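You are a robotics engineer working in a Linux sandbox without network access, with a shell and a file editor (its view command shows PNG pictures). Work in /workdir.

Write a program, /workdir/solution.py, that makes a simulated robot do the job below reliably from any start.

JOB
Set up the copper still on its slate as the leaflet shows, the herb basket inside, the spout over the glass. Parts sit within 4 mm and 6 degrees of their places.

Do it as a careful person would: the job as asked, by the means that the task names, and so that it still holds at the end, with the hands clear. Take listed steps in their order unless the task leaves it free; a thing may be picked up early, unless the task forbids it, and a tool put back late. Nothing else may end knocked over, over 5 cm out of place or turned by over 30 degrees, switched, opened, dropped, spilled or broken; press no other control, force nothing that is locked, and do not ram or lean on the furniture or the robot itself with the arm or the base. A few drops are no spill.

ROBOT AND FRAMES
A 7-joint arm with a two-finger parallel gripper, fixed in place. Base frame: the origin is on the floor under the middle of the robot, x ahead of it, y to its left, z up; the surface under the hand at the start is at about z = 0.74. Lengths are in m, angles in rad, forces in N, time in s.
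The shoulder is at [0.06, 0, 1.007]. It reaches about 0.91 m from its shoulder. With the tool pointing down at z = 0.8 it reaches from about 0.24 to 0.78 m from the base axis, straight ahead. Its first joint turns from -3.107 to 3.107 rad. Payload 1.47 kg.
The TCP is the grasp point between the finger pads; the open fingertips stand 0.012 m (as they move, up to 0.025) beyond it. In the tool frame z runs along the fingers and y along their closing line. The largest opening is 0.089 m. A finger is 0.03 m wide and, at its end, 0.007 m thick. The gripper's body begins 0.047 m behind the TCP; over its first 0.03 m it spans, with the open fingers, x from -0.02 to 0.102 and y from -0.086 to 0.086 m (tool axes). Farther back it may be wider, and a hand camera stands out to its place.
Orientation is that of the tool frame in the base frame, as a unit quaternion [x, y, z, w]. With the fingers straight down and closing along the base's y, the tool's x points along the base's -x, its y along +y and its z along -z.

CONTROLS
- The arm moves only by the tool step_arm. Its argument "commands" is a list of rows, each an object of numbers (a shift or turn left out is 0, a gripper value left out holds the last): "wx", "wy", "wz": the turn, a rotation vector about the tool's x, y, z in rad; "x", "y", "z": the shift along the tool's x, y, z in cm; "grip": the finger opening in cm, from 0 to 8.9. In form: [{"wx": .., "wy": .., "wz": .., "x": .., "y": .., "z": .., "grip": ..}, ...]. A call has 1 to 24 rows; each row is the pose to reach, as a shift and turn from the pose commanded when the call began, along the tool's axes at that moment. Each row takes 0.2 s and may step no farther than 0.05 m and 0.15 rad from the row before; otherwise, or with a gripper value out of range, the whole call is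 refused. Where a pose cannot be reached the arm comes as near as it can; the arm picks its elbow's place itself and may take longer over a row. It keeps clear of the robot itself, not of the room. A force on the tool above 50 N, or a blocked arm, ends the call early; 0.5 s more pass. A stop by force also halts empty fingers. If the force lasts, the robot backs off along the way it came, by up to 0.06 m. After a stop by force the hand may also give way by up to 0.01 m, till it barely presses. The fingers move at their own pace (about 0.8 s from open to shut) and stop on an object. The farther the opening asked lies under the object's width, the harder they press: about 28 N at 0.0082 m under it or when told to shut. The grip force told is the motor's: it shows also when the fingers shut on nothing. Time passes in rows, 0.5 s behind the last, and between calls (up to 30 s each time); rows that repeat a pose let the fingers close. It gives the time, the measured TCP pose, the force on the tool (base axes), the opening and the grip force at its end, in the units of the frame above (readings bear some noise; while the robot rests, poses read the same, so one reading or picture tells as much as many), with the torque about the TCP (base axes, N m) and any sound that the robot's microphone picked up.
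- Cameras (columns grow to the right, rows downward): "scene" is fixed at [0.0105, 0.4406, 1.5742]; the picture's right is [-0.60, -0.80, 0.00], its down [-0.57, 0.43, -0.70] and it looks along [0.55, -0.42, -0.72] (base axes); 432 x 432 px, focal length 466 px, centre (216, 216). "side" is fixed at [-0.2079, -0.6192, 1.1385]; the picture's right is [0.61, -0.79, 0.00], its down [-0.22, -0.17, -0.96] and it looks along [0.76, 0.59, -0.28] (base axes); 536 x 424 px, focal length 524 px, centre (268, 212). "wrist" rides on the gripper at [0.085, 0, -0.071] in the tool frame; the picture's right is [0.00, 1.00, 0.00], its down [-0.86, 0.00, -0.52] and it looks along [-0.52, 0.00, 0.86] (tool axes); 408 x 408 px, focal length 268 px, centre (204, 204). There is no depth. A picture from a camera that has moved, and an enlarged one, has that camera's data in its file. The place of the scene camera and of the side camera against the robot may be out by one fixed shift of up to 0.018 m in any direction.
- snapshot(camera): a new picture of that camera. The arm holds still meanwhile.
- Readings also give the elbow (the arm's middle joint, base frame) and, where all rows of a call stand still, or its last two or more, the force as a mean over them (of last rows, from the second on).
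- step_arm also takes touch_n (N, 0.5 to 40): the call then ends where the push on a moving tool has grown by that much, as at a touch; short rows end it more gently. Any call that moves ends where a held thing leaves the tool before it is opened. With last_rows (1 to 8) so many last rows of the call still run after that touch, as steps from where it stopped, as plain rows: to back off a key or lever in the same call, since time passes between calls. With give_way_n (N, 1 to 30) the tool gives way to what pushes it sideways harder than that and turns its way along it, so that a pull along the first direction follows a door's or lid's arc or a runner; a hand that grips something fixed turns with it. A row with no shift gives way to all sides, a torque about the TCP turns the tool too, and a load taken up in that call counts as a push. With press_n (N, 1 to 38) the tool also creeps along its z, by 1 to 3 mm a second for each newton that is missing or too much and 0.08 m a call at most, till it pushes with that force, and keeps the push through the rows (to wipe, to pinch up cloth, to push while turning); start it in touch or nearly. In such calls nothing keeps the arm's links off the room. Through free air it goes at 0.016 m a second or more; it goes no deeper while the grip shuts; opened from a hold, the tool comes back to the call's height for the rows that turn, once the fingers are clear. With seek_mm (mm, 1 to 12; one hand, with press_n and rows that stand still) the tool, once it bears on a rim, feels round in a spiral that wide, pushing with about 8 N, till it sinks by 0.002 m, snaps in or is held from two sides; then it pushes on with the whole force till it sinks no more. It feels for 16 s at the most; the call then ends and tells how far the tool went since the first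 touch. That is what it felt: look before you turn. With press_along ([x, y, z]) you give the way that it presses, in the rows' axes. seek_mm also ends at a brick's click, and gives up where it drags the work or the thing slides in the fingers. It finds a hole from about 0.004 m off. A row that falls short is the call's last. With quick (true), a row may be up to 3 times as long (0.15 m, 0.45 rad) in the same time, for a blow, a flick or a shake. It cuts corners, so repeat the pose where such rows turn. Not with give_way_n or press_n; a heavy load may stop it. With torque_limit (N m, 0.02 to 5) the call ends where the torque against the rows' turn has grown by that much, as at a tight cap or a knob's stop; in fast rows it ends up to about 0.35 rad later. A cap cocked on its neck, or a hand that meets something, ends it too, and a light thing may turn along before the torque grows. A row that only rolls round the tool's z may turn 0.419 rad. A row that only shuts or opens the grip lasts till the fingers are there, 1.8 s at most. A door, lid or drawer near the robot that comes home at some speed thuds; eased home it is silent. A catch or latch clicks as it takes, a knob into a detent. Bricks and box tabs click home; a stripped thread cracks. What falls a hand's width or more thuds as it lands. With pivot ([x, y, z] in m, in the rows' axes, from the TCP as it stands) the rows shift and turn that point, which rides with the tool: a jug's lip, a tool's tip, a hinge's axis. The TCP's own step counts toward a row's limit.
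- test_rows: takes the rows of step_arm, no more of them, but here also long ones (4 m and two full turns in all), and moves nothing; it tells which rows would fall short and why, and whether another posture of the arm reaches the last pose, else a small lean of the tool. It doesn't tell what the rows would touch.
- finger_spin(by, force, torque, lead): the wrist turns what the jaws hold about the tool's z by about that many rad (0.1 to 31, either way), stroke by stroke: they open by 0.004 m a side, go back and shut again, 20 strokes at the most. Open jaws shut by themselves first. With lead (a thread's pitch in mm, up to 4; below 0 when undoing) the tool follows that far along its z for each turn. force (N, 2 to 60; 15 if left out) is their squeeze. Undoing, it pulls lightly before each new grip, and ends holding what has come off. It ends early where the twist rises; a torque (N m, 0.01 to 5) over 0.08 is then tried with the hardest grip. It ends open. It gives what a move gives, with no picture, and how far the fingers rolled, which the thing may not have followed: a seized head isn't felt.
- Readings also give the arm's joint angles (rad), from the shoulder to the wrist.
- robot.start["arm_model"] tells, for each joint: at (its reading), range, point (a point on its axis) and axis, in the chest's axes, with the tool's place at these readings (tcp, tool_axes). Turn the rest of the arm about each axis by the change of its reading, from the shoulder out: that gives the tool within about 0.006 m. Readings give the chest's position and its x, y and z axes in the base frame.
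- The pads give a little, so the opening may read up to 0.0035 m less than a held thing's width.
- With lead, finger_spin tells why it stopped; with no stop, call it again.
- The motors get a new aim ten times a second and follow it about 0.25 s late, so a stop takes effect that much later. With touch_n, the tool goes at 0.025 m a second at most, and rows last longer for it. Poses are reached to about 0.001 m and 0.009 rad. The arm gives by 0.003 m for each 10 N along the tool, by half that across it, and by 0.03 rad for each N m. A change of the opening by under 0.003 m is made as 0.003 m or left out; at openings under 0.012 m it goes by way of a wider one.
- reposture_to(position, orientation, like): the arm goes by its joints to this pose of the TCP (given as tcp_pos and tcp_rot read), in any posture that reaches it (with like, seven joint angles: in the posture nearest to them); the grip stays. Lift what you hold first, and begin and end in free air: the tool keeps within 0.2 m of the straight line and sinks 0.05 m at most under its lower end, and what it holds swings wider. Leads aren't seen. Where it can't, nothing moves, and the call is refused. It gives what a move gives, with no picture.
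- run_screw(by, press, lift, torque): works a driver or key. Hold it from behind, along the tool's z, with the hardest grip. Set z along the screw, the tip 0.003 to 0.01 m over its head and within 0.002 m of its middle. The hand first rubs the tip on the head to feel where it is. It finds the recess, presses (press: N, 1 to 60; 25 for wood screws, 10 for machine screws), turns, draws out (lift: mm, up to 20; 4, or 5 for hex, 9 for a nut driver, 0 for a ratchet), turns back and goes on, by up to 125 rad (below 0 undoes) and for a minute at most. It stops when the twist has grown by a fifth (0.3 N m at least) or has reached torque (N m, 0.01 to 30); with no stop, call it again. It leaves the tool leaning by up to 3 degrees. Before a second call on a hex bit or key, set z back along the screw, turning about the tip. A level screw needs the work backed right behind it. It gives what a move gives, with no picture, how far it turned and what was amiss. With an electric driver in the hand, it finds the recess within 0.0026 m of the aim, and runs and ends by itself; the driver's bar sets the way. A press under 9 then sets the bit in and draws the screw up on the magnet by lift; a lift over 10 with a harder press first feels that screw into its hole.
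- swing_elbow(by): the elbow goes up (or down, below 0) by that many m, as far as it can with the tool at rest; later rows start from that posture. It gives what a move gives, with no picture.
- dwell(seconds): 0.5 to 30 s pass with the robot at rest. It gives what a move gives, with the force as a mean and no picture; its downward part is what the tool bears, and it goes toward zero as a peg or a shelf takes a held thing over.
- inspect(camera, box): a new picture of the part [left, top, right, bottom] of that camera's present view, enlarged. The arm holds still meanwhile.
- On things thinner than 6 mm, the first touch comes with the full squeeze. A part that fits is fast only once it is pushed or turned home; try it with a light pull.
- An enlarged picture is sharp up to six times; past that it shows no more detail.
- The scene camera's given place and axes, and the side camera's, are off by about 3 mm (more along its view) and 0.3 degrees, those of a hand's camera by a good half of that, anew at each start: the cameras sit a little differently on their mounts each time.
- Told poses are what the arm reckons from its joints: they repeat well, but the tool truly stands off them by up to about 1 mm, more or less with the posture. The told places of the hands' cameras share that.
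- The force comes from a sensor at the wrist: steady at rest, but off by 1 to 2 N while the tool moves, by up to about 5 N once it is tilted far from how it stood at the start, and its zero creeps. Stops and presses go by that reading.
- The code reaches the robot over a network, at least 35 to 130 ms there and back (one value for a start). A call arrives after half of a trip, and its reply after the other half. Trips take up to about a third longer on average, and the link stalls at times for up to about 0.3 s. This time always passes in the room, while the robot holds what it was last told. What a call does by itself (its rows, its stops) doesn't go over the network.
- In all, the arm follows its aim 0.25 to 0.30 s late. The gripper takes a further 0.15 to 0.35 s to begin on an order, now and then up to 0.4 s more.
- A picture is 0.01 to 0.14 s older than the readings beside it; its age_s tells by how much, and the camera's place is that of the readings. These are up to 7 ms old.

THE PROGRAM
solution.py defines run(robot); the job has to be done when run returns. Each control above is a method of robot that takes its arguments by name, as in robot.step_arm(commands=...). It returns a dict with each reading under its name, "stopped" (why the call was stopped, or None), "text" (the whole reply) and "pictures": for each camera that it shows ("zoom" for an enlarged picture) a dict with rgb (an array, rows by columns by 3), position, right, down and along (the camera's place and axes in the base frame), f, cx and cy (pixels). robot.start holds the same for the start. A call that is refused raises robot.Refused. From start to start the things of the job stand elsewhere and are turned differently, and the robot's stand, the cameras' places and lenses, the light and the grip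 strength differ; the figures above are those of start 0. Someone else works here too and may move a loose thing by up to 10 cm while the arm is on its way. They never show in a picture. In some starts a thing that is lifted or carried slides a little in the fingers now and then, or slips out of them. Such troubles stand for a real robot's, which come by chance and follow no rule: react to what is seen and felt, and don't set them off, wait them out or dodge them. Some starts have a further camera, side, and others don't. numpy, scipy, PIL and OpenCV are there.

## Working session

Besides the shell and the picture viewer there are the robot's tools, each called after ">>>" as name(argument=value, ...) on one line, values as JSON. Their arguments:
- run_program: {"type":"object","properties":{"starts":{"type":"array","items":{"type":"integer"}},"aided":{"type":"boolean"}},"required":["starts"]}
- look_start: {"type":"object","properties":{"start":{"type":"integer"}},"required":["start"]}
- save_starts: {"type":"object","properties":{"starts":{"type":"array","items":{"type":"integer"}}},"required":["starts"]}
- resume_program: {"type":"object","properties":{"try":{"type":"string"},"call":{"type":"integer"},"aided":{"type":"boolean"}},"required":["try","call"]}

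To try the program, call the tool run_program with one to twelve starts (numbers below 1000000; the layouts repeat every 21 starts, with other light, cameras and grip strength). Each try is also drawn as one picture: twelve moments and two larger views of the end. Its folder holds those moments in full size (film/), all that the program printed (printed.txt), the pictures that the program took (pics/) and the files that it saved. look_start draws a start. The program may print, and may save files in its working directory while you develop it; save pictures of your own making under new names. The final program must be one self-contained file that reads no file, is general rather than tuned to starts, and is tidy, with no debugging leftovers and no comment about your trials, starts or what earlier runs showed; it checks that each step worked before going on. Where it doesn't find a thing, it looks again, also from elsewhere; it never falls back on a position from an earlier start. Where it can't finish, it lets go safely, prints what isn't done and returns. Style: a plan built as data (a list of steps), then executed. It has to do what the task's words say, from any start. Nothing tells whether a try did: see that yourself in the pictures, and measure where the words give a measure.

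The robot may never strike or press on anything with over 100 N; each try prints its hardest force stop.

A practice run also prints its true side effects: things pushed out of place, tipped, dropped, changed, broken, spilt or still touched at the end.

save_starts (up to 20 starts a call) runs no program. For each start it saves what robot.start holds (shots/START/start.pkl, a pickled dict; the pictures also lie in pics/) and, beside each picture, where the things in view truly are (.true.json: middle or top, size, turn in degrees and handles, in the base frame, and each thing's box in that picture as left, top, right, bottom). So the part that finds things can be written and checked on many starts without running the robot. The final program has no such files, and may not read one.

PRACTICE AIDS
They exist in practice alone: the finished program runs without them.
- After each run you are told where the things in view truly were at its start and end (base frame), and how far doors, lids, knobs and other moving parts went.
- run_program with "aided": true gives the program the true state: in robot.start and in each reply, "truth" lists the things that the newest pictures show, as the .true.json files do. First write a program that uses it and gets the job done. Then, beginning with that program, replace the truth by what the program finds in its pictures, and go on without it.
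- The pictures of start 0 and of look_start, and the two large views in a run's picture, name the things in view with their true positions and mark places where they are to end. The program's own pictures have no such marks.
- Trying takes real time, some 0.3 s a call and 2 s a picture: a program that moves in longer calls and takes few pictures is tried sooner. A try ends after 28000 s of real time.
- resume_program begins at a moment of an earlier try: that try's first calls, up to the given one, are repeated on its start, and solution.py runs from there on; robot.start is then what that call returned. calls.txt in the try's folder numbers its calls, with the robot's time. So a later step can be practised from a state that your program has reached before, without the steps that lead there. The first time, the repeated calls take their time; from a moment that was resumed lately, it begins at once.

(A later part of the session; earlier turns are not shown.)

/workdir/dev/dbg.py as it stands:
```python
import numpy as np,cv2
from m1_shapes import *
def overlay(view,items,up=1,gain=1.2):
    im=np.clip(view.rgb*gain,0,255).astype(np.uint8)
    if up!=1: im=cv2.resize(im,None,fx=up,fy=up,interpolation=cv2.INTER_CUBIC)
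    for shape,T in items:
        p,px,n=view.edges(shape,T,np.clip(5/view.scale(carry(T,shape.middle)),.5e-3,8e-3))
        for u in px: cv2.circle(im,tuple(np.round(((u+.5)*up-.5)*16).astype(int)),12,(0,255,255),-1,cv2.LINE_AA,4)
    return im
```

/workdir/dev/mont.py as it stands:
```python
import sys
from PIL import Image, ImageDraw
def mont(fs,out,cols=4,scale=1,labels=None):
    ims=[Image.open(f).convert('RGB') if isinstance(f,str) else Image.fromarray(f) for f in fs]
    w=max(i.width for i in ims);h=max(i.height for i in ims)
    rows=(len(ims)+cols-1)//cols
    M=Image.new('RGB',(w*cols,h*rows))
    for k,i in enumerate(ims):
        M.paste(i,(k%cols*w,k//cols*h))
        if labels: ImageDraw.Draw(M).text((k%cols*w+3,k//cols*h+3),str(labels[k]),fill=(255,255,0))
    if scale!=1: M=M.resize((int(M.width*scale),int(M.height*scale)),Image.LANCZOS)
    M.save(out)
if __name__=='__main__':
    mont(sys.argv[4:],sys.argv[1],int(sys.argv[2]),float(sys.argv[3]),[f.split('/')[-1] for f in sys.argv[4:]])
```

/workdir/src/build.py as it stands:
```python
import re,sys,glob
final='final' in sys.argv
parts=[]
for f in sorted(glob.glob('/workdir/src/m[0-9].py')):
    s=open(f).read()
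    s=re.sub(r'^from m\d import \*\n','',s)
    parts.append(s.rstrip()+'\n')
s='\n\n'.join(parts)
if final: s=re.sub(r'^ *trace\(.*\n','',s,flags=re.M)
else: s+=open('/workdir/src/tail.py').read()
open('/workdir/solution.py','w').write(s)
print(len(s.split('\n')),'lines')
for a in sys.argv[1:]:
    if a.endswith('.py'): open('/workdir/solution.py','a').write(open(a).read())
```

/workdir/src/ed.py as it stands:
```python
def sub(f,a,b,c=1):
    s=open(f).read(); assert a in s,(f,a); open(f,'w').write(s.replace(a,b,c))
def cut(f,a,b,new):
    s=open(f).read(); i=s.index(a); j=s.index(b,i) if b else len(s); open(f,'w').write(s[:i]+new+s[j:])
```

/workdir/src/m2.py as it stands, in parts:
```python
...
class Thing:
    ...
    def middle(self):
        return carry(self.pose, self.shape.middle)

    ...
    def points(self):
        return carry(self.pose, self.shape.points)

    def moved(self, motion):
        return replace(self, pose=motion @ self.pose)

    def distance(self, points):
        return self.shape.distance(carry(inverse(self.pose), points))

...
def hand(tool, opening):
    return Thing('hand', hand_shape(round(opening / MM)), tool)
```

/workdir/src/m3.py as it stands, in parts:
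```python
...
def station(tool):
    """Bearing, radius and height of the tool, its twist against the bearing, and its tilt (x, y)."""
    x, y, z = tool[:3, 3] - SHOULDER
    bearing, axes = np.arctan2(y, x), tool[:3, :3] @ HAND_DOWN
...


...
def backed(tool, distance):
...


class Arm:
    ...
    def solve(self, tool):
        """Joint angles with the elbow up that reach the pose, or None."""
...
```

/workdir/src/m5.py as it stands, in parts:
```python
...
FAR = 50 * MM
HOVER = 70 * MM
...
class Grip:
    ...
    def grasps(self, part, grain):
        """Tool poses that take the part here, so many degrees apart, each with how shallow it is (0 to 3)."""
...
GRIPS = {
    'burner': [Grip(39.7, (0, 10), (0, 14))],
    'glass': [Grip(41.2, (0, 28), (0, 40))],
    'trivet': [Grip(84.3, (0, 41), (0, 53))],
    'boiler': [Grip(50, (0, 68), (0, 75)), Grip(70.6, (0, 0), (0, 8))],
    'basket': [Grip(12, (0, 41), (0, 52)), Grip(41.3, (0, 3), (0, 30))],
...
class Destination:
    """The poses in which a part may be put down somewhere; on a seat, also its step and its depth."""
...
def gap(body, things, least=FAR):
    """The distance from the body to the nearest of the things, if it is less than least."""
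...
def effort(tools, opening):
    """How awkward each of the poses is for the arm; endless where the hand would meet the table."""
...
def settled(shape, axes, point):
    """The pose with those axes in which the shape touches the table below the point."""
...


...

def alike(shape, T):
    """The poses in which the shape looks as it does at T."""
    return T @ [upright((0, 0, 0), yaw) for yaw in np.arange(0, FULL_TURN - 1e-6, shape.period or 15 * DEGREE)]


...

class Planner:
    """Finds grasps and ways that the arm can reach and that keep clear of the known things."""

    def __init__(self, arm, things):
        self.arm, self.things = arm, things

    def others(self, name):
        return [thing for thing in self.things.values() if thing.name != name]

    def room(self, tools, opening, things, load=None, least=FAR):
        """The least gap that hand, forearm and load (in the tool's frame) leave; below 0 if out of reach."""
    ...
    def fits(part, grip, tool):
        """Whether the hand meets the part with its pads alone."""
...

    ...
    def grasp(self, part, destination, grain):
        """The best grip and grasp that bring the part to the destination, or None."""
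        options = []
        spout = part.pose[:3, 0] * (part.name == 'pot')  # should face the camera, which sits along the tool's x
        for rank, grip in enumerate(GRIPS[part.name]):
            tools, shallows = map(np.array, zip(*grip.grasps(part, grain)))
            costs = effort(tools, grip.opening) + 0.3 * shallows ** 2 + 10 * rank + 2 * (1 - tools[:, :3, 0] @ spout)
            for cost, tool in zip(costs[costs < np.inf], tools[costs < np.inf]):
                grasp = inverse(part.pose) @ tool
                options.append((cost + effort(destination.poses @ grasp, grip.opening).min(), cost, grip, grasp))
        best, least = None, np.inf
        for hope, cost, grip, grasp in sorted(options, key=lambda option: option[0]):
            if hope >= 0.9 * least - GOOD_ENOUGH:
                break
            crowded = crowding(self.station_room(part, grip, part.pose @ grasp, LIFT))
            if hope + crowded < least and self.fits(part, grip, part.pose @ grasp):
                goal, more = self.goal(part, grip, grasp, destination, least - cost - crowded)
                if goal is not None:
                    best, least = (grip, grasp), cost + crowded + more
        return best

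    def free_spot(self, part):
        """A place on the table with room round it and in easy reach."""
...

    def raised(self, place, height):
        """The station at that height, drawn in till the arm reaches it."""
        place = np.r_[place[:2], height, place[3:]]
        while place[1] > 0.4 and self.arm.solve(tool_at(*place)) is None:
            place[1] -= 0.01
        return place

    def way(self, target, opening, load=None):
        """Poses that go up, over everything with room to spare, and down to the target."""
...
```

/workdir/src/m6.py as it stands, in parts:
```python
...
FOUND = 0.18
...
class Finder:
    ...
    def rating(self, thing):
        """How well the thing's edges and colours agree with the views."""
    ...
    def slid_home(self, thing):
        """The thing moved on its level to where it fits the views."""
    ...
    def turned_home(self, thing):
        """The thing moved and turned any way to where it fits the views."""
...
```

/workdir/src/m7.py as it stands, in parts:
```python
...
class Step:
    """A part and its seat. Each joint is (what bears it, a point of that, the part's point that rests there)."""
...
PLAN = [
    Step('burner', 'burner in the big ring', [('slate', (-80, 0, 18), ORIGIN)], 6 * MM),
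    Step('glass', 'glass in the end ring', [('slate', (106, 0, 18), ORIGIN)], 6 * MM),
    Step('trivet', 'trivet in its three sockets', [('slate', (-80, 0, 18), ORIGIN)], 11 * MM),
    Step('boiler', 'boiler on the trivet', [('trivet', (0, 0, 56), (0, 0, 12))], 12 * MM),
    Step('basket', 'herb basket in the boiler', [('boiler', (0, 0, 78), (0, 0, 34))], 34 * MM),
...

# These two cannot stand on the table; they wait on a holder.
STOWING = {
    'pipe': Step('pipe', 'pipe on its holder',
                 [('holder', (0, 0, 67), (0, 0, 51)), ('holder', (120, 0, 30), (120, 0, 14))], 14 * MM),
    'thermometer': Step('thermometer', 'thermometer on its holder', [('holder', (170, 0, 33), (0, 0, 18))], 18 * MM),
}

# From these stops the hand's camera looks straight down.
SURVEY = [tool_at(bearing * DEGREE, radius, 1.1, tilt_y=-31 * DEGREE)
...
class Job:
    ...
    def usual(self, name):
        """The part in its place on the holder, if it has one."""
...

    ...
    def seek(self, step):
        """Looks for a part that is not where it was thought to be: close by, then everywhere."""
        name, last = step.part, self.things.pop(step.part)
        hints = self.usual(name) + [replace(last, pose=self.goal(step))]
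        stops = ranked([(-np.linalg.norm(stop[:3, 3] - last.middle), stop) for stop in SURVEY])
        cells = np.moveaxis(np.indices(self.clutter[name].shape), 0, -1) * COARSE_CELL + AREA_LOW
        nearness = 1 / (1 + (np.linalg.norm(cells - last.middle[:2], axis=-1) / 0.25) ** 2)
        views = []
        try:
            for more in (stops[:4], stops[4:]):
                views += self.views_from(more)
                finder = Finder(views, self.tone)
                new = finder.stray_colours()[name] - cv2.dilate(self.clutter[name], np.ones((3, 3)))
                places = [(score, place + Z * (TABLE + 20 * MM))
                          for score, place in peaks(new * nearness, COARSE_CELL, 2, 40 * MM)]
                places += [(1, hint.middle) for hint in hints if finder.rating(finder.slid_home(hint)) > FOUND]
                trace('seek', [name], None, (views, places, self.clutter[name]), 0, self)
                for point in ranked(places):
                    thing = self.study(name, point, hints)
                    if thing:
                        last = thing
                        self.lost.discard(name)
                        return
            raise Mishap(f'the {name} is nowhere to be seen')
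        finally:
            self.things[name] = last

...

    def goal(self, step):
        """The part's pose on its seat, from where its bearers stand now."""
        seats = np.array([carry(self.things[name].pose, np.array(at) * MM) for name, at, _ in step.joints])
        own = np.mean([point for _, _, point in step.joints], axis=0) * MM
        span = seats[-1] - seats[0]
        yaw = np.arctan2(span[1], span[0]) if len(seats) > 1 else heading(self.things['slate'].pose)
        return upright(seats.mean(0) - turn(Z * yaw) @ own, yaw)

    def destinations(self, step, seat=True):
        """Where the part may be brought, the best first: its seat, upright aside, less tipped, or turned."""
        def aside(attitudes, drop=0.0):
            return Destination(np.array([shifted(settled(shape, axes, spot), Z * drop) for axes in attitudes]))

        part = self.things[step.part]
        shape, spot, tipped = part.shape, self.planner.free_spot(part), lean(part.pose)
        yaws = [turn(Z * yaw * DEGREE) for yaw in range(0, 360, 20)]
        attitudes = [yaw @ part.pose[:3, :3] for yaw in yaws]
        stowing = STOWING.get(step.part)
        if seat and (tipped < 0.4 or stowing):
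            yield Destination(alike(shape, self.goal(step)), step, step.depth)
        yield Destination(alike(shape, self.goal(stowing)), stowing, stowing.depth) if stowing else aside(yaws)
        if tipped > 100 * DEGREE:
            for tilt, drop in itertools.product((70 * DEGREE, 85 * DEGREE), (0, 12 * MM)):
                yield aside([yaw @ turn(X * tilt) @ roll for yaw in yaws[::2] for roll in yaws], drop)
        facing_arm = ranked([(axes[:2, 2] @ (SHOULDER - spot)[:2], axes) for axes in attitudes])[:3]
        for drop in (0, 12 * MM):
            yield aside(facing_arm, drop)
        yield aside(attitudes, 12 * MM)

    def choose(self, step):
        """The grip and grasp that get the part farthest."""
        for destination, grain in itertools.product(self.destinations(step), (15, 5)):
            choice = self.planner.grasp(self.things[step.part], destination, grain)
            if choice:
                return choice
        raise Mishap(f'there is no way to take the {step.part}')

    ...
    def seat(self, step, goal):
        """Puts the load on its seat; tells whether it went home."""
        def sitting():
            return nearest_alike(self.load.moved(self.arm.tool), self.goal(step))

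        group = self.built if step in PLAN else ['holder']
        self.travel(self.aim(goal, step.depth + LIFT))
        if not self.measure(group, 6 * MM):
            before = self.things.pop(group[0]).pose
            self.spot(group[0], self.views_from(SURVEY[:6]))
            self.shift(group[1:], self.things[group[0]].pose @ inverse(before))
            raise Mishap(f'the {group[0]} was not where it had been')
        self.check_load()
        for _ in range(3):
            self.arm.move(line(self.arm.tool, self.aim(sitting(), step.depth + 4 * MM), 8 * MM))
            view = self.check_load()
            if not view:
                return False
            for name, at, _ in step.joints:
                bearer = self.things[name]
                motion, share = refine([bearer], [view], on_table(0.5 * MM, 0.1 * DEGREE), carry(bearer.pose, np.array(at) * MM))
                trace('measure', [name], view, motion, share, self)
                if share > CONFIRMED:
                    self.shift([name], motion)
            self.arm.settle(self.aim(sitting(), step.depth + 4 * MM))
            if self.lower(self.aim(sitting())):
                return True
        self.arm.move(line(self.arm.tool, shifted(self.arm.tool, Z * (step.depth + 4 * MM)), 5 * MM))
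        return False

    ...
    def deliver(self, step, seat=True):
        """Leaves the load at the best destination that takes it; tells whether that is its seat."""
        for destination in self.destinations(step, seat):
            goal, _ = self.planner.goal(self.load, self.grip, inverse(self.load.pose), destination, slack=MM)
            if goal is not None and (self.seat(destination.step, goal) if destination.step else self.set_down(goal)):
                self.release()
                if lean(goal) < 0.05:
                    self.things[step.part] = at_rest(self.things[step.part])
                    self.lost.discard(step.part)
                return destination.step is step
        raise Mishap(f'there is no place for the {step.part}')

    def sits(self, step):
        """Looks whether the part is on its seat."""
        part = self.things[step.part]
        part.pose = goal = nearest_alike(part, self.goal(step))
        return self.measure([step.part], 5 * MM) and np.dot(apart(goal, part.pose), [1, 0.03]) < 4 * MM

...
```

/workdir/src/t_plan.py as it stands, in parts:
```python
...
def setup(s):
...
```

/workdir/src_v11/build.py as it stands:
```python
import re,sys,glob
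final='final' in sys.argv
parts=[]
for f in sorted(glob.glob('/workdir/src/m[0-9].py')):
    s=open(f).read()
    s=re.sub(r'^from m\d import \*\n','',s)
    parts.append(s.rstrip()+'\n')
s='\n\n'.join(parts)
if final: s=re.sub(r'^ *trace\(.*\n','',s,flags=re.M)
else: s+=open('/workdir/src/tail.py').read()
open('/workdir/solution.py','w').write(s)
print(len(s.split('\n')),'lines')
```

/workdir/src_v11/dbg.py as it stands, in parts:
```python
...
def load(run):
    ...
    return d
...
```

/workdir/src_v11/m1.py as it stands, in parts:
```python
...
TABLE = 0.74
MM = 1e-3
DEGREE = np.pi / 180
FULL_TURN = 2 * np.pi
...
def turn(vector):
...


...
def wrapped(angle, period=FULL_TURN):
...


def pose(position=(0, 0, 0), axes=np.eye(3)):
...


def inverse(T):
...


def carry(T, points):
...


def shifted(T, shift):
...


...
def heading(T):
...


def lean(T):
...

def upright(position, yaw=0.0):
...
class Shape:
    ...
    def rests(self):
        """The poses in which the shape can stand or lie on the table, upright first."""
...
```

```bash
cd /workdir/src; cat > /tmp/e1.py <<'E'
import sys; sys.path.insert(0,'/workdir/src')
from ed import *
f='m7.py'
cut(f,"    def destinations(self","    def choose(self",'''    def destinations(self, step, seat=True):
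        """Where the part may be brought, the best first: its seat, upright aside, less tipped, or just turned."""
        def aside(attitudes, drop=0.0):
            return Destination(np.array([shifted(settled(shape, axes, spot), Z * drop) for axes in attitudes]))

        part, stowing = self.things[step.part], STOWING.get(step.part)
        shape, spot, tipped = part.shape, self.planner.free_spot(part), lean(part.pose)
        yaws = [turn(Z * yaw * DEGREE) for yaw in range(0, 360, 20)]
        turned = [yaw @ part.pose[:3, :3] for yaw in yaws]
        seats = [step] * (seat and (tipped < 0.4 or bool(stowing))) + [stowing] * bool(stowing)
        better = [Destination(alike(shape, self.goal(one)), one, one.depth) for one in seats]
        if not stowing:
            better.append(aside(yaws))
        if tipped > 100 * DEGREE:
            better += [aside([yaw @ turn(X * tilt * DEGREE) @ roll for yaw in yaws[::2] for roll in yaws], drop)
                       for tilt, drop in ((70, 0), (70, 12 * MM), (85, 12 * MM))]
        yield from better
        handy = [axes for axes in turned if any(
            self.planner.grasp(replace(part, pose=settled(shape, axes, spot)), other, 15) for other in better)]
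        for attitudes, drop in itertools.product(filter(None, (handy, turned)), (0, 12 * MM)):
            yield aside(attitudes, drop)

''')
E
python /tmp/e1.py && python build.py; cat > /tmp/p3.py <<'E'
import sys; sys.path.insert(0,'/workdir/src')
from t_plan import *
for s in range(20):
  job=setup(s)
  if not job: continue
  for step in PLAN[:7]: job.things[step.part].pose=job.goal(step)
  step=PLAN[7]; p=job.things['pipe']; at=job.planner.free_spot(p)
  out=[]
  for T in p.shape.rests()[1:3]:
    o=''
    for yaw in range(0,360,20):
      p.pose=settled(p.shape,turn(Z*yaw*DEGREE)@T[:3,:3],at)
      ds=list(itertools.islice(job.destinations(step),2))
      o+='S' if job.planner.grasp(p,ds[0],15) else 'H' if job.planner.grasp(p,ds[1],15) else '.'
    out.append(o)
  print(s,job.things['slate'].middle[:2],*out,flush=True)
E
timeout 570 python /tmp/p3.py
```

```text
1705 lines
0 [0.55 0.  ] .................. SS..SSSSSSS..SSS.S
1 [ 0.55 -0.05] .................. H..HHHHHH...HHHHHH
2 [0.55 0.15] .................. SSSSSSSSSSS..SSSSS
4 [0.55 0.05] .................. SSHSSSSSSSS..SSSSS
5 [0.55 0.1 ] .................. SSSSSSSSSS..SSSSSS
6 [ 0.55 -0.05] .................. ..................
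7 [0.6  0.05] .................. SSHHSSSSSSS..SSSSH
8 [0.55 0.05] .................. SS..SSSSSSS.S.SSSS
9 [0.55 0.  ] .................. SS.SSSSSSSS.S.SSSS
10 [ 0.55 -0.15] .................. HHHHHHHHHH..HHHHHH
12 [0.55 0.05] .................. SS..SSSSSSS..SSS.S
13 [0.55 0.05] .................. SSHSSSSSSSS.SSSSSS
14 [ 0.55 -0.05] .................. HHHHHHHHHHH.HHHHHH
15 [0.6  0.05] .................. SSS.SSSSSSS..SSS.S
16 [0.55 0.1 ] .................. SSSSSSSSSSS.SSSSSS
17 [0.55 0.05] .................. SS..SSSSSSS...SSSS
18 [0.65 0.05] .................. SS..SSSSSSS.SSSS.S
19 [ 0.55 -0.05] .................. HH.HHHHHHH..HHHHHH
```

```bash
cd /workdir/src; cat > /tmp/p2.py <<'E'
import sys; sys.path.insert(0,'/workdir/src')
from t_plan import *
for s in (0,6):
  job=setup(s)
  for step in PLAN[:7]: job.things[step.part].pose=job.goal(step)
  step=PLAN[7]; p=job.things['pipe']; at=job.planner.free_spot(p); grip=GRIPS['pipe'][1]; O=job.planner.others('pipe')
  for T in p.shape.rests()[1:3]:
    p.pose=settled(p.shape,turn(Z*1.)@T[:3,:3],at); print('start',s)
    for tool,sh in grip.grasps(p,15):
      g=job.goal(step)@inverse(p.pose)@tool
      if sh==3 and abs(tool[2,1])<.1 and job.planner.fits(p,grip,tool) and abs(station(g)[3])<2:
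        print((station(tool)/D)[3:],(station(g)/D),'%.1f'%((hand(tool,grip.opening).points[:,2].min()-TABLE)*1000),[job.arm.solve(q) for q in (g,)],[job.arm.solve(q) is not None for q in (shifted(g,Z*.039),backed(g,HOVER))],['%.0f'%(1000*job.planner.room([q],grip.opening,O)) for q in (g,shifted(g,Z*.039),backed(g,HOVER))])
E
python /tmp/p2.py | cut -c1-220 | head -30
```

```text
start 0
[-169.25    0.    -30.  ] [ 8.95  0.52  0.98 -6.5   0.   64.98] 2.1 [None] [False, False] ['-1000', '-1000', '-1000']
[-169.31    0.    -45.  ] [ 8.96  0.52  0.98 -6.51  0.   49.98] 1.9 [None] [False, False] ['-1000', '-1000', '-1000']
[-169.34    0.    -60.  ] [ 8.98  0.52  0.99 -6.53  0.   34.98] 2.2 [array([0.13, 0.83, 0.  , 0.78, 0.06, 2.14, 0.1 ])] [False, False] ['22', '-1000', '-1000']
start 0
[-172.29   -0.     60.  ] [  9.81   0.47   0.99 -12.26  -0.   -34.98] 2.2 [array([ 0.16, -0.31,  0.02,  2.55, -0.38,  0.32,  0.55])] [True, True] ['22', '50', '50']
[-172.32   -0.     45.  ] [  9.87   0.47   0.98 -12.32   0.   -49.98] 1.9 [array([-0.28, -0.33,  0.3 ,  2.59, -1.4 , -0.03,  1.5 ])] [True, True] ['19', '50', '50']
[-172.37   -0.     30.  ] [  9.88   0.47   0.98 -12.33  -0.   -64.98] 2.1 [array([-0.74, -0.2 ,  1.15,  2.84,  0.5 , -0.7 , -0.02])] [True, True] ['17', '50', '50']
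start 6
[-152.    0.  -30.] [ 3.45  0.52  0.98 -1.    0.   64.98] 2.1 [None] [False, False] ['-1000', '-1000', '-1000']
[-152.15    0.    -45.  ] [ 3.45  0.52  0.98 -1.    0.   49.98] 1.9 [None] [False, False] ['-1000', '-1000', '-1000']
[-152.21    0.    -60.  ] [ 3.46  0.51  0.99 -1.01  0.   34.98] 2.2 [array([0.06, 0.79, 0.  , 0.84, 0.01, 2.12, 0.02])] [False, False] ['22', '-1000', '-1000']
start 6
[-151.58   -0.     60.  ] [  3.78   0.47   0.99  -6.23  -0.   -34.98] 2.2 [array([ 0.05, -0.34,  0.01,  2.59, -0.21,  0.29,  0.29])] [True, True] ['22', '50', '50']
[-151.65   -0.     45.  ] [  3.81   0.47   0.98  -6.26   0.   -49.98] 1.9 [array([-0.39, -0.36,  0.33,  2.75, -0.64, -0.18,  0.69])] [True, True] ['19', '50', '50']
[-151.84   -0.     30.  ] [  3.82   0.47   0.98  -6.27  -0.   -64.98] 2.1 [array([-0.35, -0.15,  0.56,  2.89,  0.28, -0.74, -0.03])] [True, False] ['17', '50', '-1000']
```

```bash
cd /workdir/src; cat > /tmp/e1.py <<'E'
import sys; sys.path.insert(0,'/workdir/src')
from ed import *
f='m7.py'
cut(f,"# These two cannot stand","# From these stops",'''# These two cannot stand on the table; they hang in a socket of the holder, turned any way.
STOWING = {
    'pipe': Step('pipe', 'pipe on its holder', [('holder', (0, 0, 67), (0, 0, 51))], 14 * MM),
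    'thermometer': Step('thermometer', 'thermometer on its holder', [('holder', (170, 0, 33), (0, 0, 18))], 18 * MM),
}

''')
sub(f,"else heading(self.things['slate'].pose)\n","else heading(self.things[self.group(step)[0]].pose)\n")
sub(f,"    def goal(self, step):",'''    def group(self, step):
        """The things that stand together at the step's seat, the lowest first."""
        return self.built if step in PLAN else ['holder']

    def goal(self, step):''')
sub(f,"        group = self.built if step in PLAN else ['holder']\n","        group = self.group(step)\n")
cut(f,"        seats = [step] * (seat","        if tipped > 100",'''        better = [Destination(alike(self.goal(step), shape.period), step, step.depth)] if seat and tipped < 0.4 else []
        if stowing:
            free = [T for T in alike(self.goal(stowing), 0)
                    if gap(replace(part, pose=T), self.planner.others(part.name), ignore=T[:3, 3]) > 12 * MM]
            better.append(Destination(np.array(free), stowing, stowing.depth))
        else:
            better.append(aside(yaws))
''')
sub(f,"            return nearest_alike(self.load.moved(self.arm.tool), self.goal(step))",
"            period = self.load.shape.period if step in PLAN else 0\n            return nearest_alike(self.arm.tool @ self.load.pose, self.goal(step), period)")
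sub(f,"nearest_alike(part, self.goal(step))","nearest_alike(part.pose, self.goal(step), part.shape.period)")
sub(f,'''            free = [T for T in alike(self.goal(stowing), 0)
                    if gap(replace(part, pose=T), self.planner.others(part.name), ignore=T[:3, 3]) > 12 * MM]
            better.append(Destination(np.array(free), stowing, stowing.depth))
''','''            better.append(Destination(self.planner.hanging(part, self.goal(stowing)), stowing, stowing.depth))
''')
sub(f,"                if lean(goal) < 0.05:\n","                if lean(goal) < 0.05 and destination.step is not STOWING['pipe']:  # the pipe sags there\n")
sub(f,"hints = self.usual(name) + [replace(last, pose=self.goal(step))]","hints = self.usual(name) + [last, replace(last, pose=self.goal(step))]")
sub(f,"finder.rating(finder.slid_home(hint)) > FOUND","finder.rating(finder.turned_home(hint)) > FOUND")
f='m5.py'
cut(f,"def alike(shape, T):","class Planner",'''def alike(T, period):
    """The pose turned about its z axis by all multiples of the period (0: by any turn)."""
    return T @ [upright((0, 0, 0), yaw) for yaw in np.arange(0, FULL_TURN - 1e-6, period or 15 * DEGREE)]


def nearest_alike(T, goal, period):
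    """Of the poses alike to the goal, the one that is the least turn from T."""
    yaw = heading(inverse(goal) @ T)
    return goal @ upright((0, 0, 0), yaw - wrapped(yaw, period) if period else yaw)


''')
sub(f,"    def raised(self",'''    def hanging(self, part, home):
        """The poses, turned about the socket at home, in which the rest of the part hangs free."""
        poses, points = alike(home, 0), part.shape.points
        outer = points[np.hypot(points[:, 0], points[:, 1]) > 25 * MM]
        return poses[[all(thing.distance(carry(T, outer)).min(initial=FAR) > 15 * MM
                          for thing in self.others(part.name)) for T in poses]]

    def raised(self''')
sub(f,"effort(destination.poses @ grasp, grip.opening).min(), cost","effort(destination.poses @ grasp, grip.opening).min(initial=np.inf), cost")
E
python /tmp/e1.py && python build.py; cat > /tmp/p3.py <<'E'
import sys; sys.path.insert(0,'/workdir/src')
from t_plan import *
for s in range(20):
  job=setup(s)
  if not job: continue
  for step in PLAN[:7]: job.things[step.part].pose=job.goal(step)
  step=PLAN[7]; p=job.things['pipe']; at=job.planner.free_spot(p)
  out=[]
  for T in p.shape.rests()[1:3]:
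    o=''
    for yaw in range(0,360,20):
      p.pose=settled(p.shape,turn(Z*yaw*DEGREE)@T[:3,:3],at)
      ds=list(itertools.islice(job.destinations(step),1))
      o+='H' if job.planner.grasp(p,ds[0],15) else '.'
    out.append(o)
  print(s,job.things['holder'].pose[:2,3],len(ds[0].poses),*out,flush=True)
E
timeout 570 python /tmp/p3.py; python t_lie.py 0 0 pipe thermometer; python t_lie.py 6 0 pipe thermometer
```

```text
1717 lines
0 [ 0.71 -0.14] 9 HHH..HHHHHHHHHHHHH HHHHHHHHHHH..HHHHH
1 [ 0.65 -0.25] 13 H...HHHHHHHHHHHHHH HHHHHHHHH...HHHHHH
2 [ 0.66 -0.07] 12 HHH..HHHHHHHH.HHHH HHHHHHHHHHH..HHHHH
4 [ 0.57 -0.14] 15 HHH.HHHHHHHHHHHHHH HHHHHHHHHHH..HHHHH
5 [ 0.67 -0.05] 10 HH..HHHHHHHHHHHHHH HHHHHHHHHH..HHHHHH
6 [ 0.69 -0.16] 6 HH..HHHHHHHHHHHHHH H..HHHHH......HHHH
7 [ 0.67 -0.14] 14 HHH..HHHHHHHHHHHHH HHHHHHHHHHH..HHHHH
8 [ 0.68 -0.12] 12 HHH.HHHHHHHHHHHHHH HHHHHHHHHHH.H.HHHH
9 [ 0.68 -0.13] 7 HHH.HHHHHHHHHHHHHH HHHHHHHHHHH.HHHHHH
10 [ 0.61 -0.41] 18 HH..HHHHHHHHHHHHHH HHHHHHHHHH..HHHHHH
12 [ 0.7  -0.05] 6 HHH..HHHHHHHHHHHHH HH..HHHH..........
13 [ 0.56 -0.19] 16 HHH.HHHHHHHHHHHHHH HHHHHHHHHHH.HHHHHH
14 [ 0.66 -0.29] 15 HHH.HHHHHHHHHHHHHH HHHHHHHHHHH.HHHHHH
15 [ 0.75 -0.16] 14 HHH..HHHHHHHHHHHHH HHHHHHHHHHH..HHHHH
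16 [ 0.68 -0.1 ] 12 HHH.HHHHHHHHHHHHHH HHHHHHHHHHH.HHHHHH
17 [ 0.68 -0.14] 11 HHH.HHHHHHHHHHHHHH HHHHHHHHHHH...HHHH
18 [ 0.78 -0.11] 9 HHH.HHHHHHHHHHHHHH HHHHHHHHHHH.HHHHHH
19 [ 0.69 -0.25] 11 HHH.HHHHHHH..HHHHH HHHHHHHHHH..HHHHHH
pipe          95->  0 w14 hold [-30.6    0.43   0.77  18.52   0.   -45.  ] [ -13.52    0.65    0.85 -131.03   -0.     49.98] 1.9 15.0  3.4s
pipe          95->  0 w14 hold [-43.83   0.52   0.77  59.59   0.   -60.  ] [-10.25   0.66   0.85 115.8    0.    34.98] 2.2 15.0  3.2s
thermometer  180-> 70 w 5 park [-37.26   0.65   0.78  59.62   0.13 -75.  ] [-37.23   0.53   0.77 -32.77   0.    35.45] 7.6 2.3  14.1s
thermometer   57->  0 w30 hold [-37.71   0.65   0.77  50.15   0.   -15.  ] [-24.47   0.73   0.81 108.27   0.    42.36] 6.8 5.9  4.6s
thermometer   90->  0 w30 hold [ -36.76    0.64    0.77 -159.64    0.     15.  ] [-25.32   0.71   0.8   15.74   0.   -75.  ] 3.6 10.9  3.2s
pipe          95->  0 w14 hold [-53.48   0.42   0.77  41.4    0.   -60.  ] [ -15.08    0.63    0.85 -148.47   -0.     34.98] 2.2 15.0  3.4s
pipe          95->  0 w14 hold [-61.94   0.55   0.77  77.7    0.   -60.  ] [-12.56   0.64   0.85 129.11   0.    34.98] 2.2 10.5  3.0s
thermometer  180-> 70 w 5 park [-42.56   0.57   0.78  64.92   0.13 -75.  ] [-46.47   0.52   0.77 -23.53   0.    35.45] 7.6 2.3  14.8s
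thermometer   57->  0 w30 hold [-43.07   0.57   0.77  55.51   0.   -15.  ] [ -28.01    0.71    0.81 -102.18   -0.     42.36] 4.6 10.0  3.4s
thermometer   90->  0 w30 hold [ -42.17    0.56    0.77 -154.24    0.     15.  ] [-28.26   0.69   0.8   29.68   0.   -75.  ] 3.6 11.0  3.6s
```

>>> run_program(starts=[2,7,9,10], aided=true)

```text
start 2: the program ran to its end; ended at 791 s after 435 calls; force stops 0; side effects: none; picture: runs/012_start2/film.png
truly, at the start (base frame, m): spirit burner middle [0.404, 0.17, 0.759], turned -25.0 degrees; collecting glass middle [0.677, 0.245, 0.762], turned 145.0 degrees; iron trivet middle [0.481, 0.544, 0.768], turned 100.0 degrees; copper boiler middle [0.638, 0.388, 0.779], turned -90.0 degrees; herb basket middle [0.381, 0.42, 0.767], turned -37.0 degrees; onion dome middle [0.308, 0.068, 0.776], turned 75.0 degrees; cooling pot middle [0.572, -0.098, 0.787], turned -169.0 degrees; swan neck pipe middle [0.665, -0.126, 0.803], turned -89.0 degrees; thermometer middle [0.704, -0.154, 0.756], turned 179.0 degrees; slate still base middle [0.55, 0.15, 0.778], turned -90.0 degrees; pipe holder middle [0.666, -0.151, 0.774], turned -89.0 degrees
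truly, at the end (base frame, m): spirit burner middle [0.549, 0.23, 0.777], turned -29.0 degrees; collecting glass middle [0.55, 0.044, 0.78], turned -170.0 degrees; iron trivet middle [0.549, 0.233, 0.786], turned 30.0 degrees; copper boiler middle [0.55, 0.229, 0.841], turned -90.0 degrees; herb basket middle [0.551, 0.229, 0.873], turned -66.0 degrees; onion dome middle [0.55, 0.229, 0.904], turned 90.0 degrees; cooling pot middle [0.55, 0.092, 0.855], turned -89.0 degrees; swan neck pipe middle [0.55, 0.17, 0.936], turned -90.0 degrees; thermometer middle [0.551, 0.229, 0.98], turned -91.0 degrees; slate still base middle [0.55, 0.15, 0.778], turned -90.0 degrees
burner the burner is not where it was
burner stopped in row 6: the held thing left the tool; the commande
burner stopped in row 4: the held thing left the tool; the commande
calls 436 cpu 360 sim 791

start 7: the program ran to its end; ended at 1648 s after 997 calls; force stops 0; side effects: none; picture: runs/012_start7/film.png
truly, at the start (base frame, m): spirit burner middle [0.742, 0.202, 0.759], turned -155.0 degrees; collecting glass middle [0.728, 0.053, 0.762], turned -62.0 degrees; iron trivet middle [0.467, 0.331, 0.768], turned -178.0 degrees; copper boiler middle [0.692, 0.343, 0.779], turned 157.0 degrees; herb basket middle [0.575, 0.398, 0.767], turned 34.0 degrees; onion dome middle [0.64, -0.39, 0.776], turned 117.0 degrees; cooling pot middle [0.404, -0.212, 0.787], turned 81.0 degrees; swan neck pipe middle [0.694, -0.194, 0.803], turned -71.0 degrees; thermometer middle [0.48, -0.113, 0.756], turned 19.0 degrees; pipe holder middle [0.702, -0.218, 0.774], turned -71.0 degrees; slate still base middle [0.6, 0.05, 0.778], turned -90.0 degrees
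truly, at the end (base frame, m): spirit burner middle [0.6, 0.13, 0.777], turned -169.0 degrees; collecting glass middle [0.601, -0.056, 0.78], turned -122.0 degrees; iron trivet middle [0.599, 0.127, 0.786], turned 150.0 degrees; copper boiler middle [0.6, 0.13, 0.841], turned 142.0 degrees; herb basket middle [0.6, 0.129, 0.873], turned 4.0 degrees; onion dome middle [0.6, 0.13, 0.904], turned 162.0 degrees; cooling pot middle [0.6, -0.008, 0.855], turned -89.0 degrees; swan neck pipe middle [0.6, 0.07, 0.936], turned -90.0 degrees; thermometer middle [0.5, -0.23, 0.75], turned -3.0 degrees; slate still base middle [0.6, 0.05, 0.778], turned -90.0 degrees
thermometer the thermometer is not between the fingers
Stopped: the thermometer would not go to its seat.
Not done: thermometer in the pipe.
calls 998 cpu 371 sim 1648

start 9: the program ran to its end; ended at 544 s after 331 calls; force stops 0; side effects: none; picture: runs/012_start9/film.png
truly, at the start (base frame, m): spirit burner middle [0.36, 0.359, 0.759], turned -156.0 degrees; collecting glass middle [0.672, -0.042, 0.762], turned -107.0 degrees; iron trivet middle [0.533, 0.345, 0.768], turned 176.0 degrees; copper boiler middle [0.684, 0.399, 0.779], turned -29.0 degrees; herb basket middle [0.328, 0.195, 0.767], turned -144.0 degrees; onion dome middle [0.502, -0.408, 0.776], turned -71.0 degrees; cooling pot middle [0.427, -0.29, 0.787], turned -69.0 degrees; swan neck pipe middle [0.674, -0.191, 0.803], turned -96.0 degrees; thermometer middle [0.583, -0.349, 0.756], turned 21.0 degrees; pipe holder middle [0.671, -0.215, 0.774], turned -96.0 degrees; slate still base middle [0.55, 0.0, 0.778], turned -90.0 degrees
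truly, at the end (base frame, m): spirit burner middle [0.55, 0.08, 0.777], turned 174.0 degrees; collecting glass middle [0.55, -0.106, 0.78], turned -152.0 degrees; iron trivet middle [0.548, 0.078, 0.786], turned 150.0 degrees; copper boiler middle [0.55, 0.08, 0.841], turned -44.0 degrees; herb basket middle [0.55, 0.081, 0.873], turned -159.0 degrees; onion dome middle [0.549, 0.08, 0.904], turned -11.0 degrees; cooling pot middle [0.55, -0.058, 0.855], turned -89.0 degrees; swan neck pipe middle [0.549, 0.021, 0.936], turned -90.0 degrees; thermometer middle [0.549, 0.081, 0.98], turned -90.0 degrees; slate still base middle [0.55, 0.0, 0.778], turned -90.0 degrees
calls 332 cpu 159 sim 544

start 10: the program did not end by itself; ended at 75 s after 45 calls; force stops 0; side effects: none; picture: runs/012_start10/film.png
truly, at the start (base frame, m): spirit burner middle [0.417, -0.091, 0.759], turned -171.0 degrees; collecting glass middle [0.327, -0.296, 0.762], turned -29.0 degrees; iron trivet middle [0.483, 0.259, 0.768], turned -12.0 degrees; copper boiler middle [0.502, 0.071, 0.779], turned 19.0 degrees; herb basket middle [0.706, 0.301, 0.767], turned -98.0 degrees; onion dome middle [0.509, -0.456, 0.776], turned 105.0 degrees; cooling pot middle [0.517, -0.602, 0.787], turned -174.0 degrees; swan neck pipe middle [0.631, -0.467, 0.803], turned -73.0 degrees; thermometer middle [0.651, -0.385, 0.756], turned -140.0 degrees; slate still base middle [0.55, -0.15, 0.778], turned -90.0 degrees
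truly, at the end (base frame, m): spirit burner middle [0.417, -0.091, 0.759], turned -171.0 degrees; collecting glass middle [0.327, -0.296, 0.762], turned -29.0 degrees; iron trivet middle [0.483, 0.259, 0.768], turned -12.0 degrees; copper boiler middle [0.502, 0.071, 0.779], turned 19.0 degrees; herb basket middle [0.706, 0.301, 0.767], turned -98.0 degrees; onion dome middle [0.509, -0.456, 0.776], turned 105.0 degrees; cooling pot middle [0.517, -0.602, 0.787], turned -174.0 degrees; swan neck pipe middle [0.631, -0.467, 0.803], turned -73.0 degrees; thermometer middle [0.651, -0.385, 0.756], turned -140.0 degrees; slate still base middle [0.55, -0.15, 0.778], turned -90.0 degrees; copper still leaflet middle [0.868, -0.185, 0.873], turned -90.0 degrees
```

```bash
cd /workdir/runs; echo; head -40 012_start2/trace.txt | tail -24 | cut -c1-210; echo; grep -n -A200 "thermometer" 012_start7/trace.txt | tail -42 | cut -c1-210; echo; cat 012_start10/printed.txt | tail -5; tail -12 012_start10/trace.txt | cut -c1-200; ls 012_start10
```

```text
 45 find      thermometer  0.37 all [0.03 0.35 0.36 0.35 0.37 0.35] leans [0, 0, 0, 0, 0, 0] err [ 1.57 -0.44  0.05] yaw -3.8 tilt 0/0
 49 measure   burner       0.06 d [-7.37 -2.84  0.  ] r [ 0.  0. -0.] err [-6.7  57.53 -0.5 ] yaw -0.0 tilt 0.0/0
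 49 MISHAP    burner       0.00 the burner is not where it was tcp [404.1 170.7 845.6] w 52.0 true [0.404, 0.11, 0.759] 0
 63 seek      burner       0.00 true [404. 110. 759.] 0 0.46 [404. 112.] 0.03 [408. 156.]
 73 study     burner       0.00 true [404. 110. 759.] 0 [404. 112. 760.]
 73 find      burner       0.38 all [0.38 0.34 0.34 0.34 0.34 0.12 0.12 0.34] leans [0, 180, 180, 180, 180, 132, 130, 180] err [ 0.76  0.16 -0.94] yaw 0.0 tilt 0/0
 77 measure   burner       0.80 d [-0.28  0.23  0.  ] r [ 0.  0. -0.] err [ 0.49  0.39 -0.5 ] yaw 0.0 tilt 0.0/0
 84 measure   burner       0.85 d [0.29 0.39 0.  ] r [ 0.  0. -0.] err [ 0.78  0.78 -0.5 ] yaw -0.0 tilt 0.0/0
 85 gripped   burner       40.00 station [17.82  0.36  0.78  5.02  0.07 -0.25]
 88 load      burner       0.87 d [-0.46 -0.07  0.14] r [-0.01 -0.06  0.02] err [-0.04  0.08 -0.34] yaw -0.0 tilt 0.2/0
   STOP 89 step_arm stopped in row 6: the held thing left the tool; the commanded pose is now the measured one
 89 MISHAP    burner       0.00 stopped in row 6: the held thing left the tool; the commanded pose is now the measured one tcp [445.6 138.5 840.7] w 28.0 true [0.397, 0.12, 0.759] 0
103 seek      burner       0.00 true [397. 120. 759.] 0 0.47 [396. 120.] 0.04 [404. 164.] 1.00 [403.96 110.08]
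113 study     burner       0.00 true [397. 120. 759.] 0 [403.96 110.08 782.66]
113 find      burner       0.39 all [0.38 0.39 0.34 0.34 0.34 0.34 0.34 0.34 0.34] leans [0, 0, 180, 180, 179, 180, 180, 180, 180] err [ 0.42 -0.56 -0.69] yaw -0.0 tilt 0/0
117 measure   burner       0.82 d [-0.19  0.24  0.  ] r [ 0.  0. -0.] err [ 0.23 -0.32 -0.5 ] yaw -0.0 tilt 0.0/0
124 measure   burner       0.84 d [ 0.4 -0.1  0. ] r [ 0.  0. -0.] err [ 0.63 -0.42 -0.5 ] yaw 0.0 tilt 0.0/0
125 gripped   burner       39.70 station [19.45  0.36  0.78 -4.39  0.37  0.18]
   STOP 126 step_arm stopped in row 4: the held thing left the tool; the commanded pose is now the measured one
126 MISHAP    burner       0.00 stopped in row 4: the held thing left the tool; the commanded pose is now the measured one tcp [396.8 120.2 801. ] w 28.0 true [0.397, 0.117, 0.759] 0
140 seek      burner       0.00 true [397. 117. 759.] 0 0.46 [396. 116.] 0.04 [404. 160.] 1.00 [397.63 119.58]
150 study     burner       0.00 true [397. 117. 759.] 0 [397.63 119.58 758.5 ]
150 find      burner       0.39 all [0.39 0.39 0.35 0.35 0.13 0.35 0.35 0.12 0.35] leans [0, 0, 180, 180, 135, 180, 180, 134, 180] err [ 0.8   0.13 -0.61] yaw 0.0 tilt 0/0
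154 measure   burner       0.80 d [-0.23  0.29  0.  ] r [ 0.  0. -0.] err [ 0.57  0.43 -0.5 ] yaw 0.0 tilt 0.0/0

272:877 measure   thermometer  0.64 d [-0.04  0.01  0.  ] r [ 0.    0.   -0.03] err [-0.49  0.26 -0.83] yaw -7.5 tilt 57.3/57
273:878 gripped   thermometer  29.60 station [-28.23   0.47   0.77  11.06  -0.06 -15.01]
274:881 load      thermometer  0.69 d [ 0.58 -0.13 -0.75] r [ 0.26 -0.41 -0.07] err [ 0.08 -0.24  0.25] yaw -6.4 tilt 56.9/57
275-884 measure   holder       0.52 d [-0.94  0.34  0.  ] r [0.   0.   0.09] err [ 0.25  0.25 -0.5 ] yaw 0.1 tilt 0.0/0
276:886 load      thermometer  0.76 d [ 0.11 -0.04 -0.22] r [ 0.1  -0.2  -0.17] err [ 0.14  0.79 -0.49] yaw -0.1 tilt 0.1/0
277:889 load      thermometer  0.79 d [ 0.22 -0.   -0.26] r [ 0.02  0.08 -0.1 ] err [ 0.28  1.   -0.15] yaw -0.0 tilt 0.2/0
278-889 measure   holder       0.61 d [ 0.52 -0.09  0.  ] r [ 0.  0. -0.] err [ 0.77  0.17 -0.5 ] yaw 0.1 tilt 0.0/0
279:893 lowered   thermometer  18.71 stopped in row 8: the force on the tool changed by
280:894 lowered   thermometer  18.71 stopped in row 5: the force on the tool changed by
281:897 load      thermometer  0.80 d [-0.13 -0.02  0.16] r [-0.01 -0.04 -0.08] err [ 0.07  0.4  -0.09] yaw 0.1 tilt 0.4/1
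282-897 measure   holder       0.63 d [ 0.14 -0.08  0.  ] r [ 0.  0. -0.] err [ 0.91  0.08 -0.5 ] yaw 0.1 tilt 0.0/0
283:901 lowered   thermometer  18.78 stopped in row 8: the force on the tool changed by
284:902 lowered   thermometer  18.78 stopped in row 5: the force on the tool changed by
285:905 load      thermometer  0.78 d [-0.  0.  0.] r [-0.03  0.02 -0.05] err [-0.18  0.82 -0.15] yaw 0.7 tilt 0.4/0
286-905 measure   holder       0.68 d [ 0.22 -0.09  0.  ] r [ 0.  0. -0.] err [ 1.12 -0.01 -0.5 ] yaw 0.1 tilt 0.0/0
287:909 lowered   thermometer  18.78 stopped in row 8: the force on the tool changed by
288:910 lowered   thermometer  18.78 stopped in row 5: the force on the tool changed by
289:915 load      thermometer  0.69 d [ 0.05 -0.    0.11] r [0.07 0.22 0.11] err [ 0.17 -0.43  1.14] yaw -5.8 tilt 57.1/57
290:917 lowered   thermometer  0.90 stopped in row 8: the force on the tool changed by
291:932 seek      thermometer  0.00 true [ 499. -229.  750.] 57 0.24 [ 500. -224.] 0.03 [ 496. -180.] 1.00 [ 499.54 -229.35]
292:941 study     thermometer  0.00 true [ 499. -229.  750.] 57 [ 499.54 -229.35  750.17]
293:941 find      thermometer  0.41 all [0.41 0.41 0.41 0.4  0.41 0.13 0.4  0.08 0.1 ] leans [57, 57, 57, 57, 57, 164, 57, 60, 79] err [ 0.15 -0.18 -0.66] yaw -5.6 tilt 57/57
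294:946 measure   thermometer  0.58 d [0.41 0.16 0.  ] r [0.   0.   0.26] err [ 0.52 -0.07 -0.72] yaw -5.4 tilt 57.0/57
295:953 measure   thermometer  0.69 d [-0.31 -0.15  0.  ] r [ 2.65 -2.05 -2.17] err [ 0.21 -0.22 -0.72] yaw -9.4 tilt 57.0/57
296:954 gripped   thermometer  29.60 station [-26.89   0.47   0.77 -10.78  -0.08 -15.09]
297:957 load      thermometer  0.68 d [ 0.62 -0.14 -0.81] r [ 0.21  0.   -0.14] err [ 0.42 -0.34  0.12] yaw -7.3 tilt 57.0/57
298-961 measure   holder       0.56 d [-0.57  0.18  0.  ] r [ 0.   0.  -0.2] err [-0.72  0.07 -0.5 ] yaw -0.1 tilt 0.0/0
299:963 load      thermometer  0.78 d [ 0.09 -0.05 -0.2 ] r [ 0.02 -0.3  -0.24] err [ 0.27  1.   -0.26] yaw -0.8 tilt 0.4/0
300:966 load      thermometer  0.82 d [ 0.07 -0.02 -0.1 ] r [-0.04  0.01 -0.2 ] err [0.13 1.46 0.15] yaw -0.6 tilt 0.2/0
301-966 measure   holder       0.64 d [0.59 0.11 0.  ] r [ 0.  0. -0.] err [-0.14  0.19 -0.5 ] yaw -0.1 tilt 0.0/0
302:970 lowered   thermometer  18.81 stopped in row 8: the force on the tool changed by
303:971 lowered   thermometer  18.81 stopped in row 5: the force on the tool changed by
304:974 load      thermometer  0.81 d [-0.01 -0.01  0.01] r [-0.05  0.01 -0.12] err [-0.04  0.72 -0.23] yaw -0.5 tilt 0.2/0
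305-974 measure   holder       0.66 d [ 0.46 -0.02  0.  ] r [ 0.  0. -0.] err [ 0.32  0.17 -0.5 ] yaw -0.1 tilt 0.0/0
306:978 lowered   thermometer  18.71 stopped in row 8: the force on the tool changed by
307:979 lowered   thermometer  18.71 stopped in row 5: the force on the tool changed by
308:982 load      thermometer  0.81 d [-0.05  0.    0.05] r [-0.06 -0.03 -0.1 ] err [-0.24  0.67 -0.33] yaw -0.4 tilt 0.2/0
309-982 measure   holder       0.64 d [ 0.24 -0.06  0.  ] r [ 0.  0. -0.] err [ 0.55  0.11 -0.5 ] yaw -0.1 tilt 0.0/0
310:986 lowered   thermometer  18.61 stopped in row 8: the force on the tool changed by
311:987 lowered   thermometer  18.61 stopped in row 5: the force on the tool changed by
312:991 load      thermometer  0.70 d [0.06 0.   0.06] r [-0.03  0.16  0.01] err [ 0.28 -0.66  0.7 ] yaw -6.2 tilt 57.3/57
313:993 lowered   thermometer  1.33 stopped in row 9: the force on the tool changed by

 33 find      slate        0.46 all [0.46 0.12 0.07 0.1  0.08] leans [0, 0, 0, 0, 0] err [ 1.25 -0.86  0.5 ] yaw -0.1 tilt 0/0
 33 find      leaflet      0.37 all [0.37 0.2  0.07 0.12 0.06] leans [0, 0, 0, 0, 0] err [-17.88  -0.09  -2.15] yaw 0.3 tilt 0/0
 45 measure   slate        0.77 d [-2.8   0.56 -1.03] r [-0.16  0.36 -0.  ] err [-1.3  -0.2  -0.53] yaw -0.1 tilt 0.4/0
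calls.txt
film
film.png
pics
printed.txt
solution.py
trace.txt
```

```bash
cd /workdir/runs; cat 012_start10/printed.txt; tail -3 012_start10/calls.txt | cut -c1-200; dmesg 2>/dev/null | tail -3; free -m; grep -n "thermometer" 012_start7/trace.txt | head -16 | cut -c1-210; cd ../src; python dbg.py 12_7 889 946 881
```

```text
43 73.6 s step_arm
44 74.7 s dwell
45 74.8 s inspect
               total        used        free      shared  buff/cache   available
Mem:            3984         328        3607          13         268        3656
Swap:              0           0           0
17: 45 find      thermometer  0.42 all [0.01 0.42 0.42 0.42 0.42 0.42] leans [0, 0, 0, 0, 0, 0] err [-0.36  0.45  0.05] yaw 6.1 tilt 0/0
104:309 measure   thermometer  0.64 d [ 0.44 -0.23  0.  ] r [ 0.    0.   -3.05] err [0.08 0.22 0.05] yaw 3.1 tilt 0.0/0
105:316 measure   thermometer  0.25 d [2.9  1.52 0.  ] r [  0.     0.   -31.95] err [4.98 8.74 6.05] yaw -3.9 tilt 0.0/57
106:318 MISHAP    thermometer  0.00 the thermometer is not between the fingers tcp [ 480.9 -113.2  856.4] w 41.6 true [0.478, -0.12, 0.75] 57
107:332 seek      thermometer  0.00 true [ 478. -120.  750.] 57 0.16 [ 480. -120.] 0.03 [ 220. -120.] 1.00 [ 480.08 -112.78]
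108:342 study     thermometer  0.00 true [ 478. -120.  750.] 57 [ 480.08 -112.78  756.05]
109:342 find      thermometer  0.42 all [0.12 0.42 0.42 0.42 0.13 0.42 0.42 0.1  0.09] leans [22, 56, 56, 56, 157, 56, 56, 117, 81] err [ 0.13  0.56 -0.68] yaw -0.4 tilt 56/57
110:346 measure   thermometer  0.63 d [0.09 0.05 0.  ] r [ 3.26 -0.66 -2.13] err [ 0.22  0.59 -0.69] yaw -4.3 tilt 56.3/57
111:353 measure   thermometer  0.69 d [ 0.16 -0.03  0.  ] r [0.   0.   0.02] err [ 0.38  0.56 -0.69] yaw -4.3 tilt 56.3/57
112:354 gripped   thermometer  29.60 station [-16.22   0.41   0.77   2.2    3.23 -15.  ]
113:357 load      thermometer  0.67 d [ 0.4  -0.11 -0.33] r [ 0.16  0.12 -0.18] err [ 0.45  0.02 -0.16] yaw -3.1 tilt 56.5/57
115:362 load      thermometer  0.78 d [ 0.36 -0.06 -0.48] r [-0.01  0.01 -0.24] err [ 0.27  0.9  -0.22] yaw -0.6 tilt 0.3/0
116:365 load      thermometer  0.80 d [ 0.02 -0.02 -0.02] r [-0.05  0.03 -0.16] err [-0.03  0.8  -0.13] yaw -1.0 tilt 0.2/1
118:369 lowered   thermometer  18.73 stopped in row 9: the force on the tool changed by
119:370 lowered   thermometer  18.73 stopped in row 5: the force on the tool changed by
120:373 load      thermometer  0.80 d [ 0.06 -0.02 -0.06] r [-0.07  0.04 -0.14] err [ 0.61  1.   -0.4 ] yaw -1.0 tilt 0.4/0
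```

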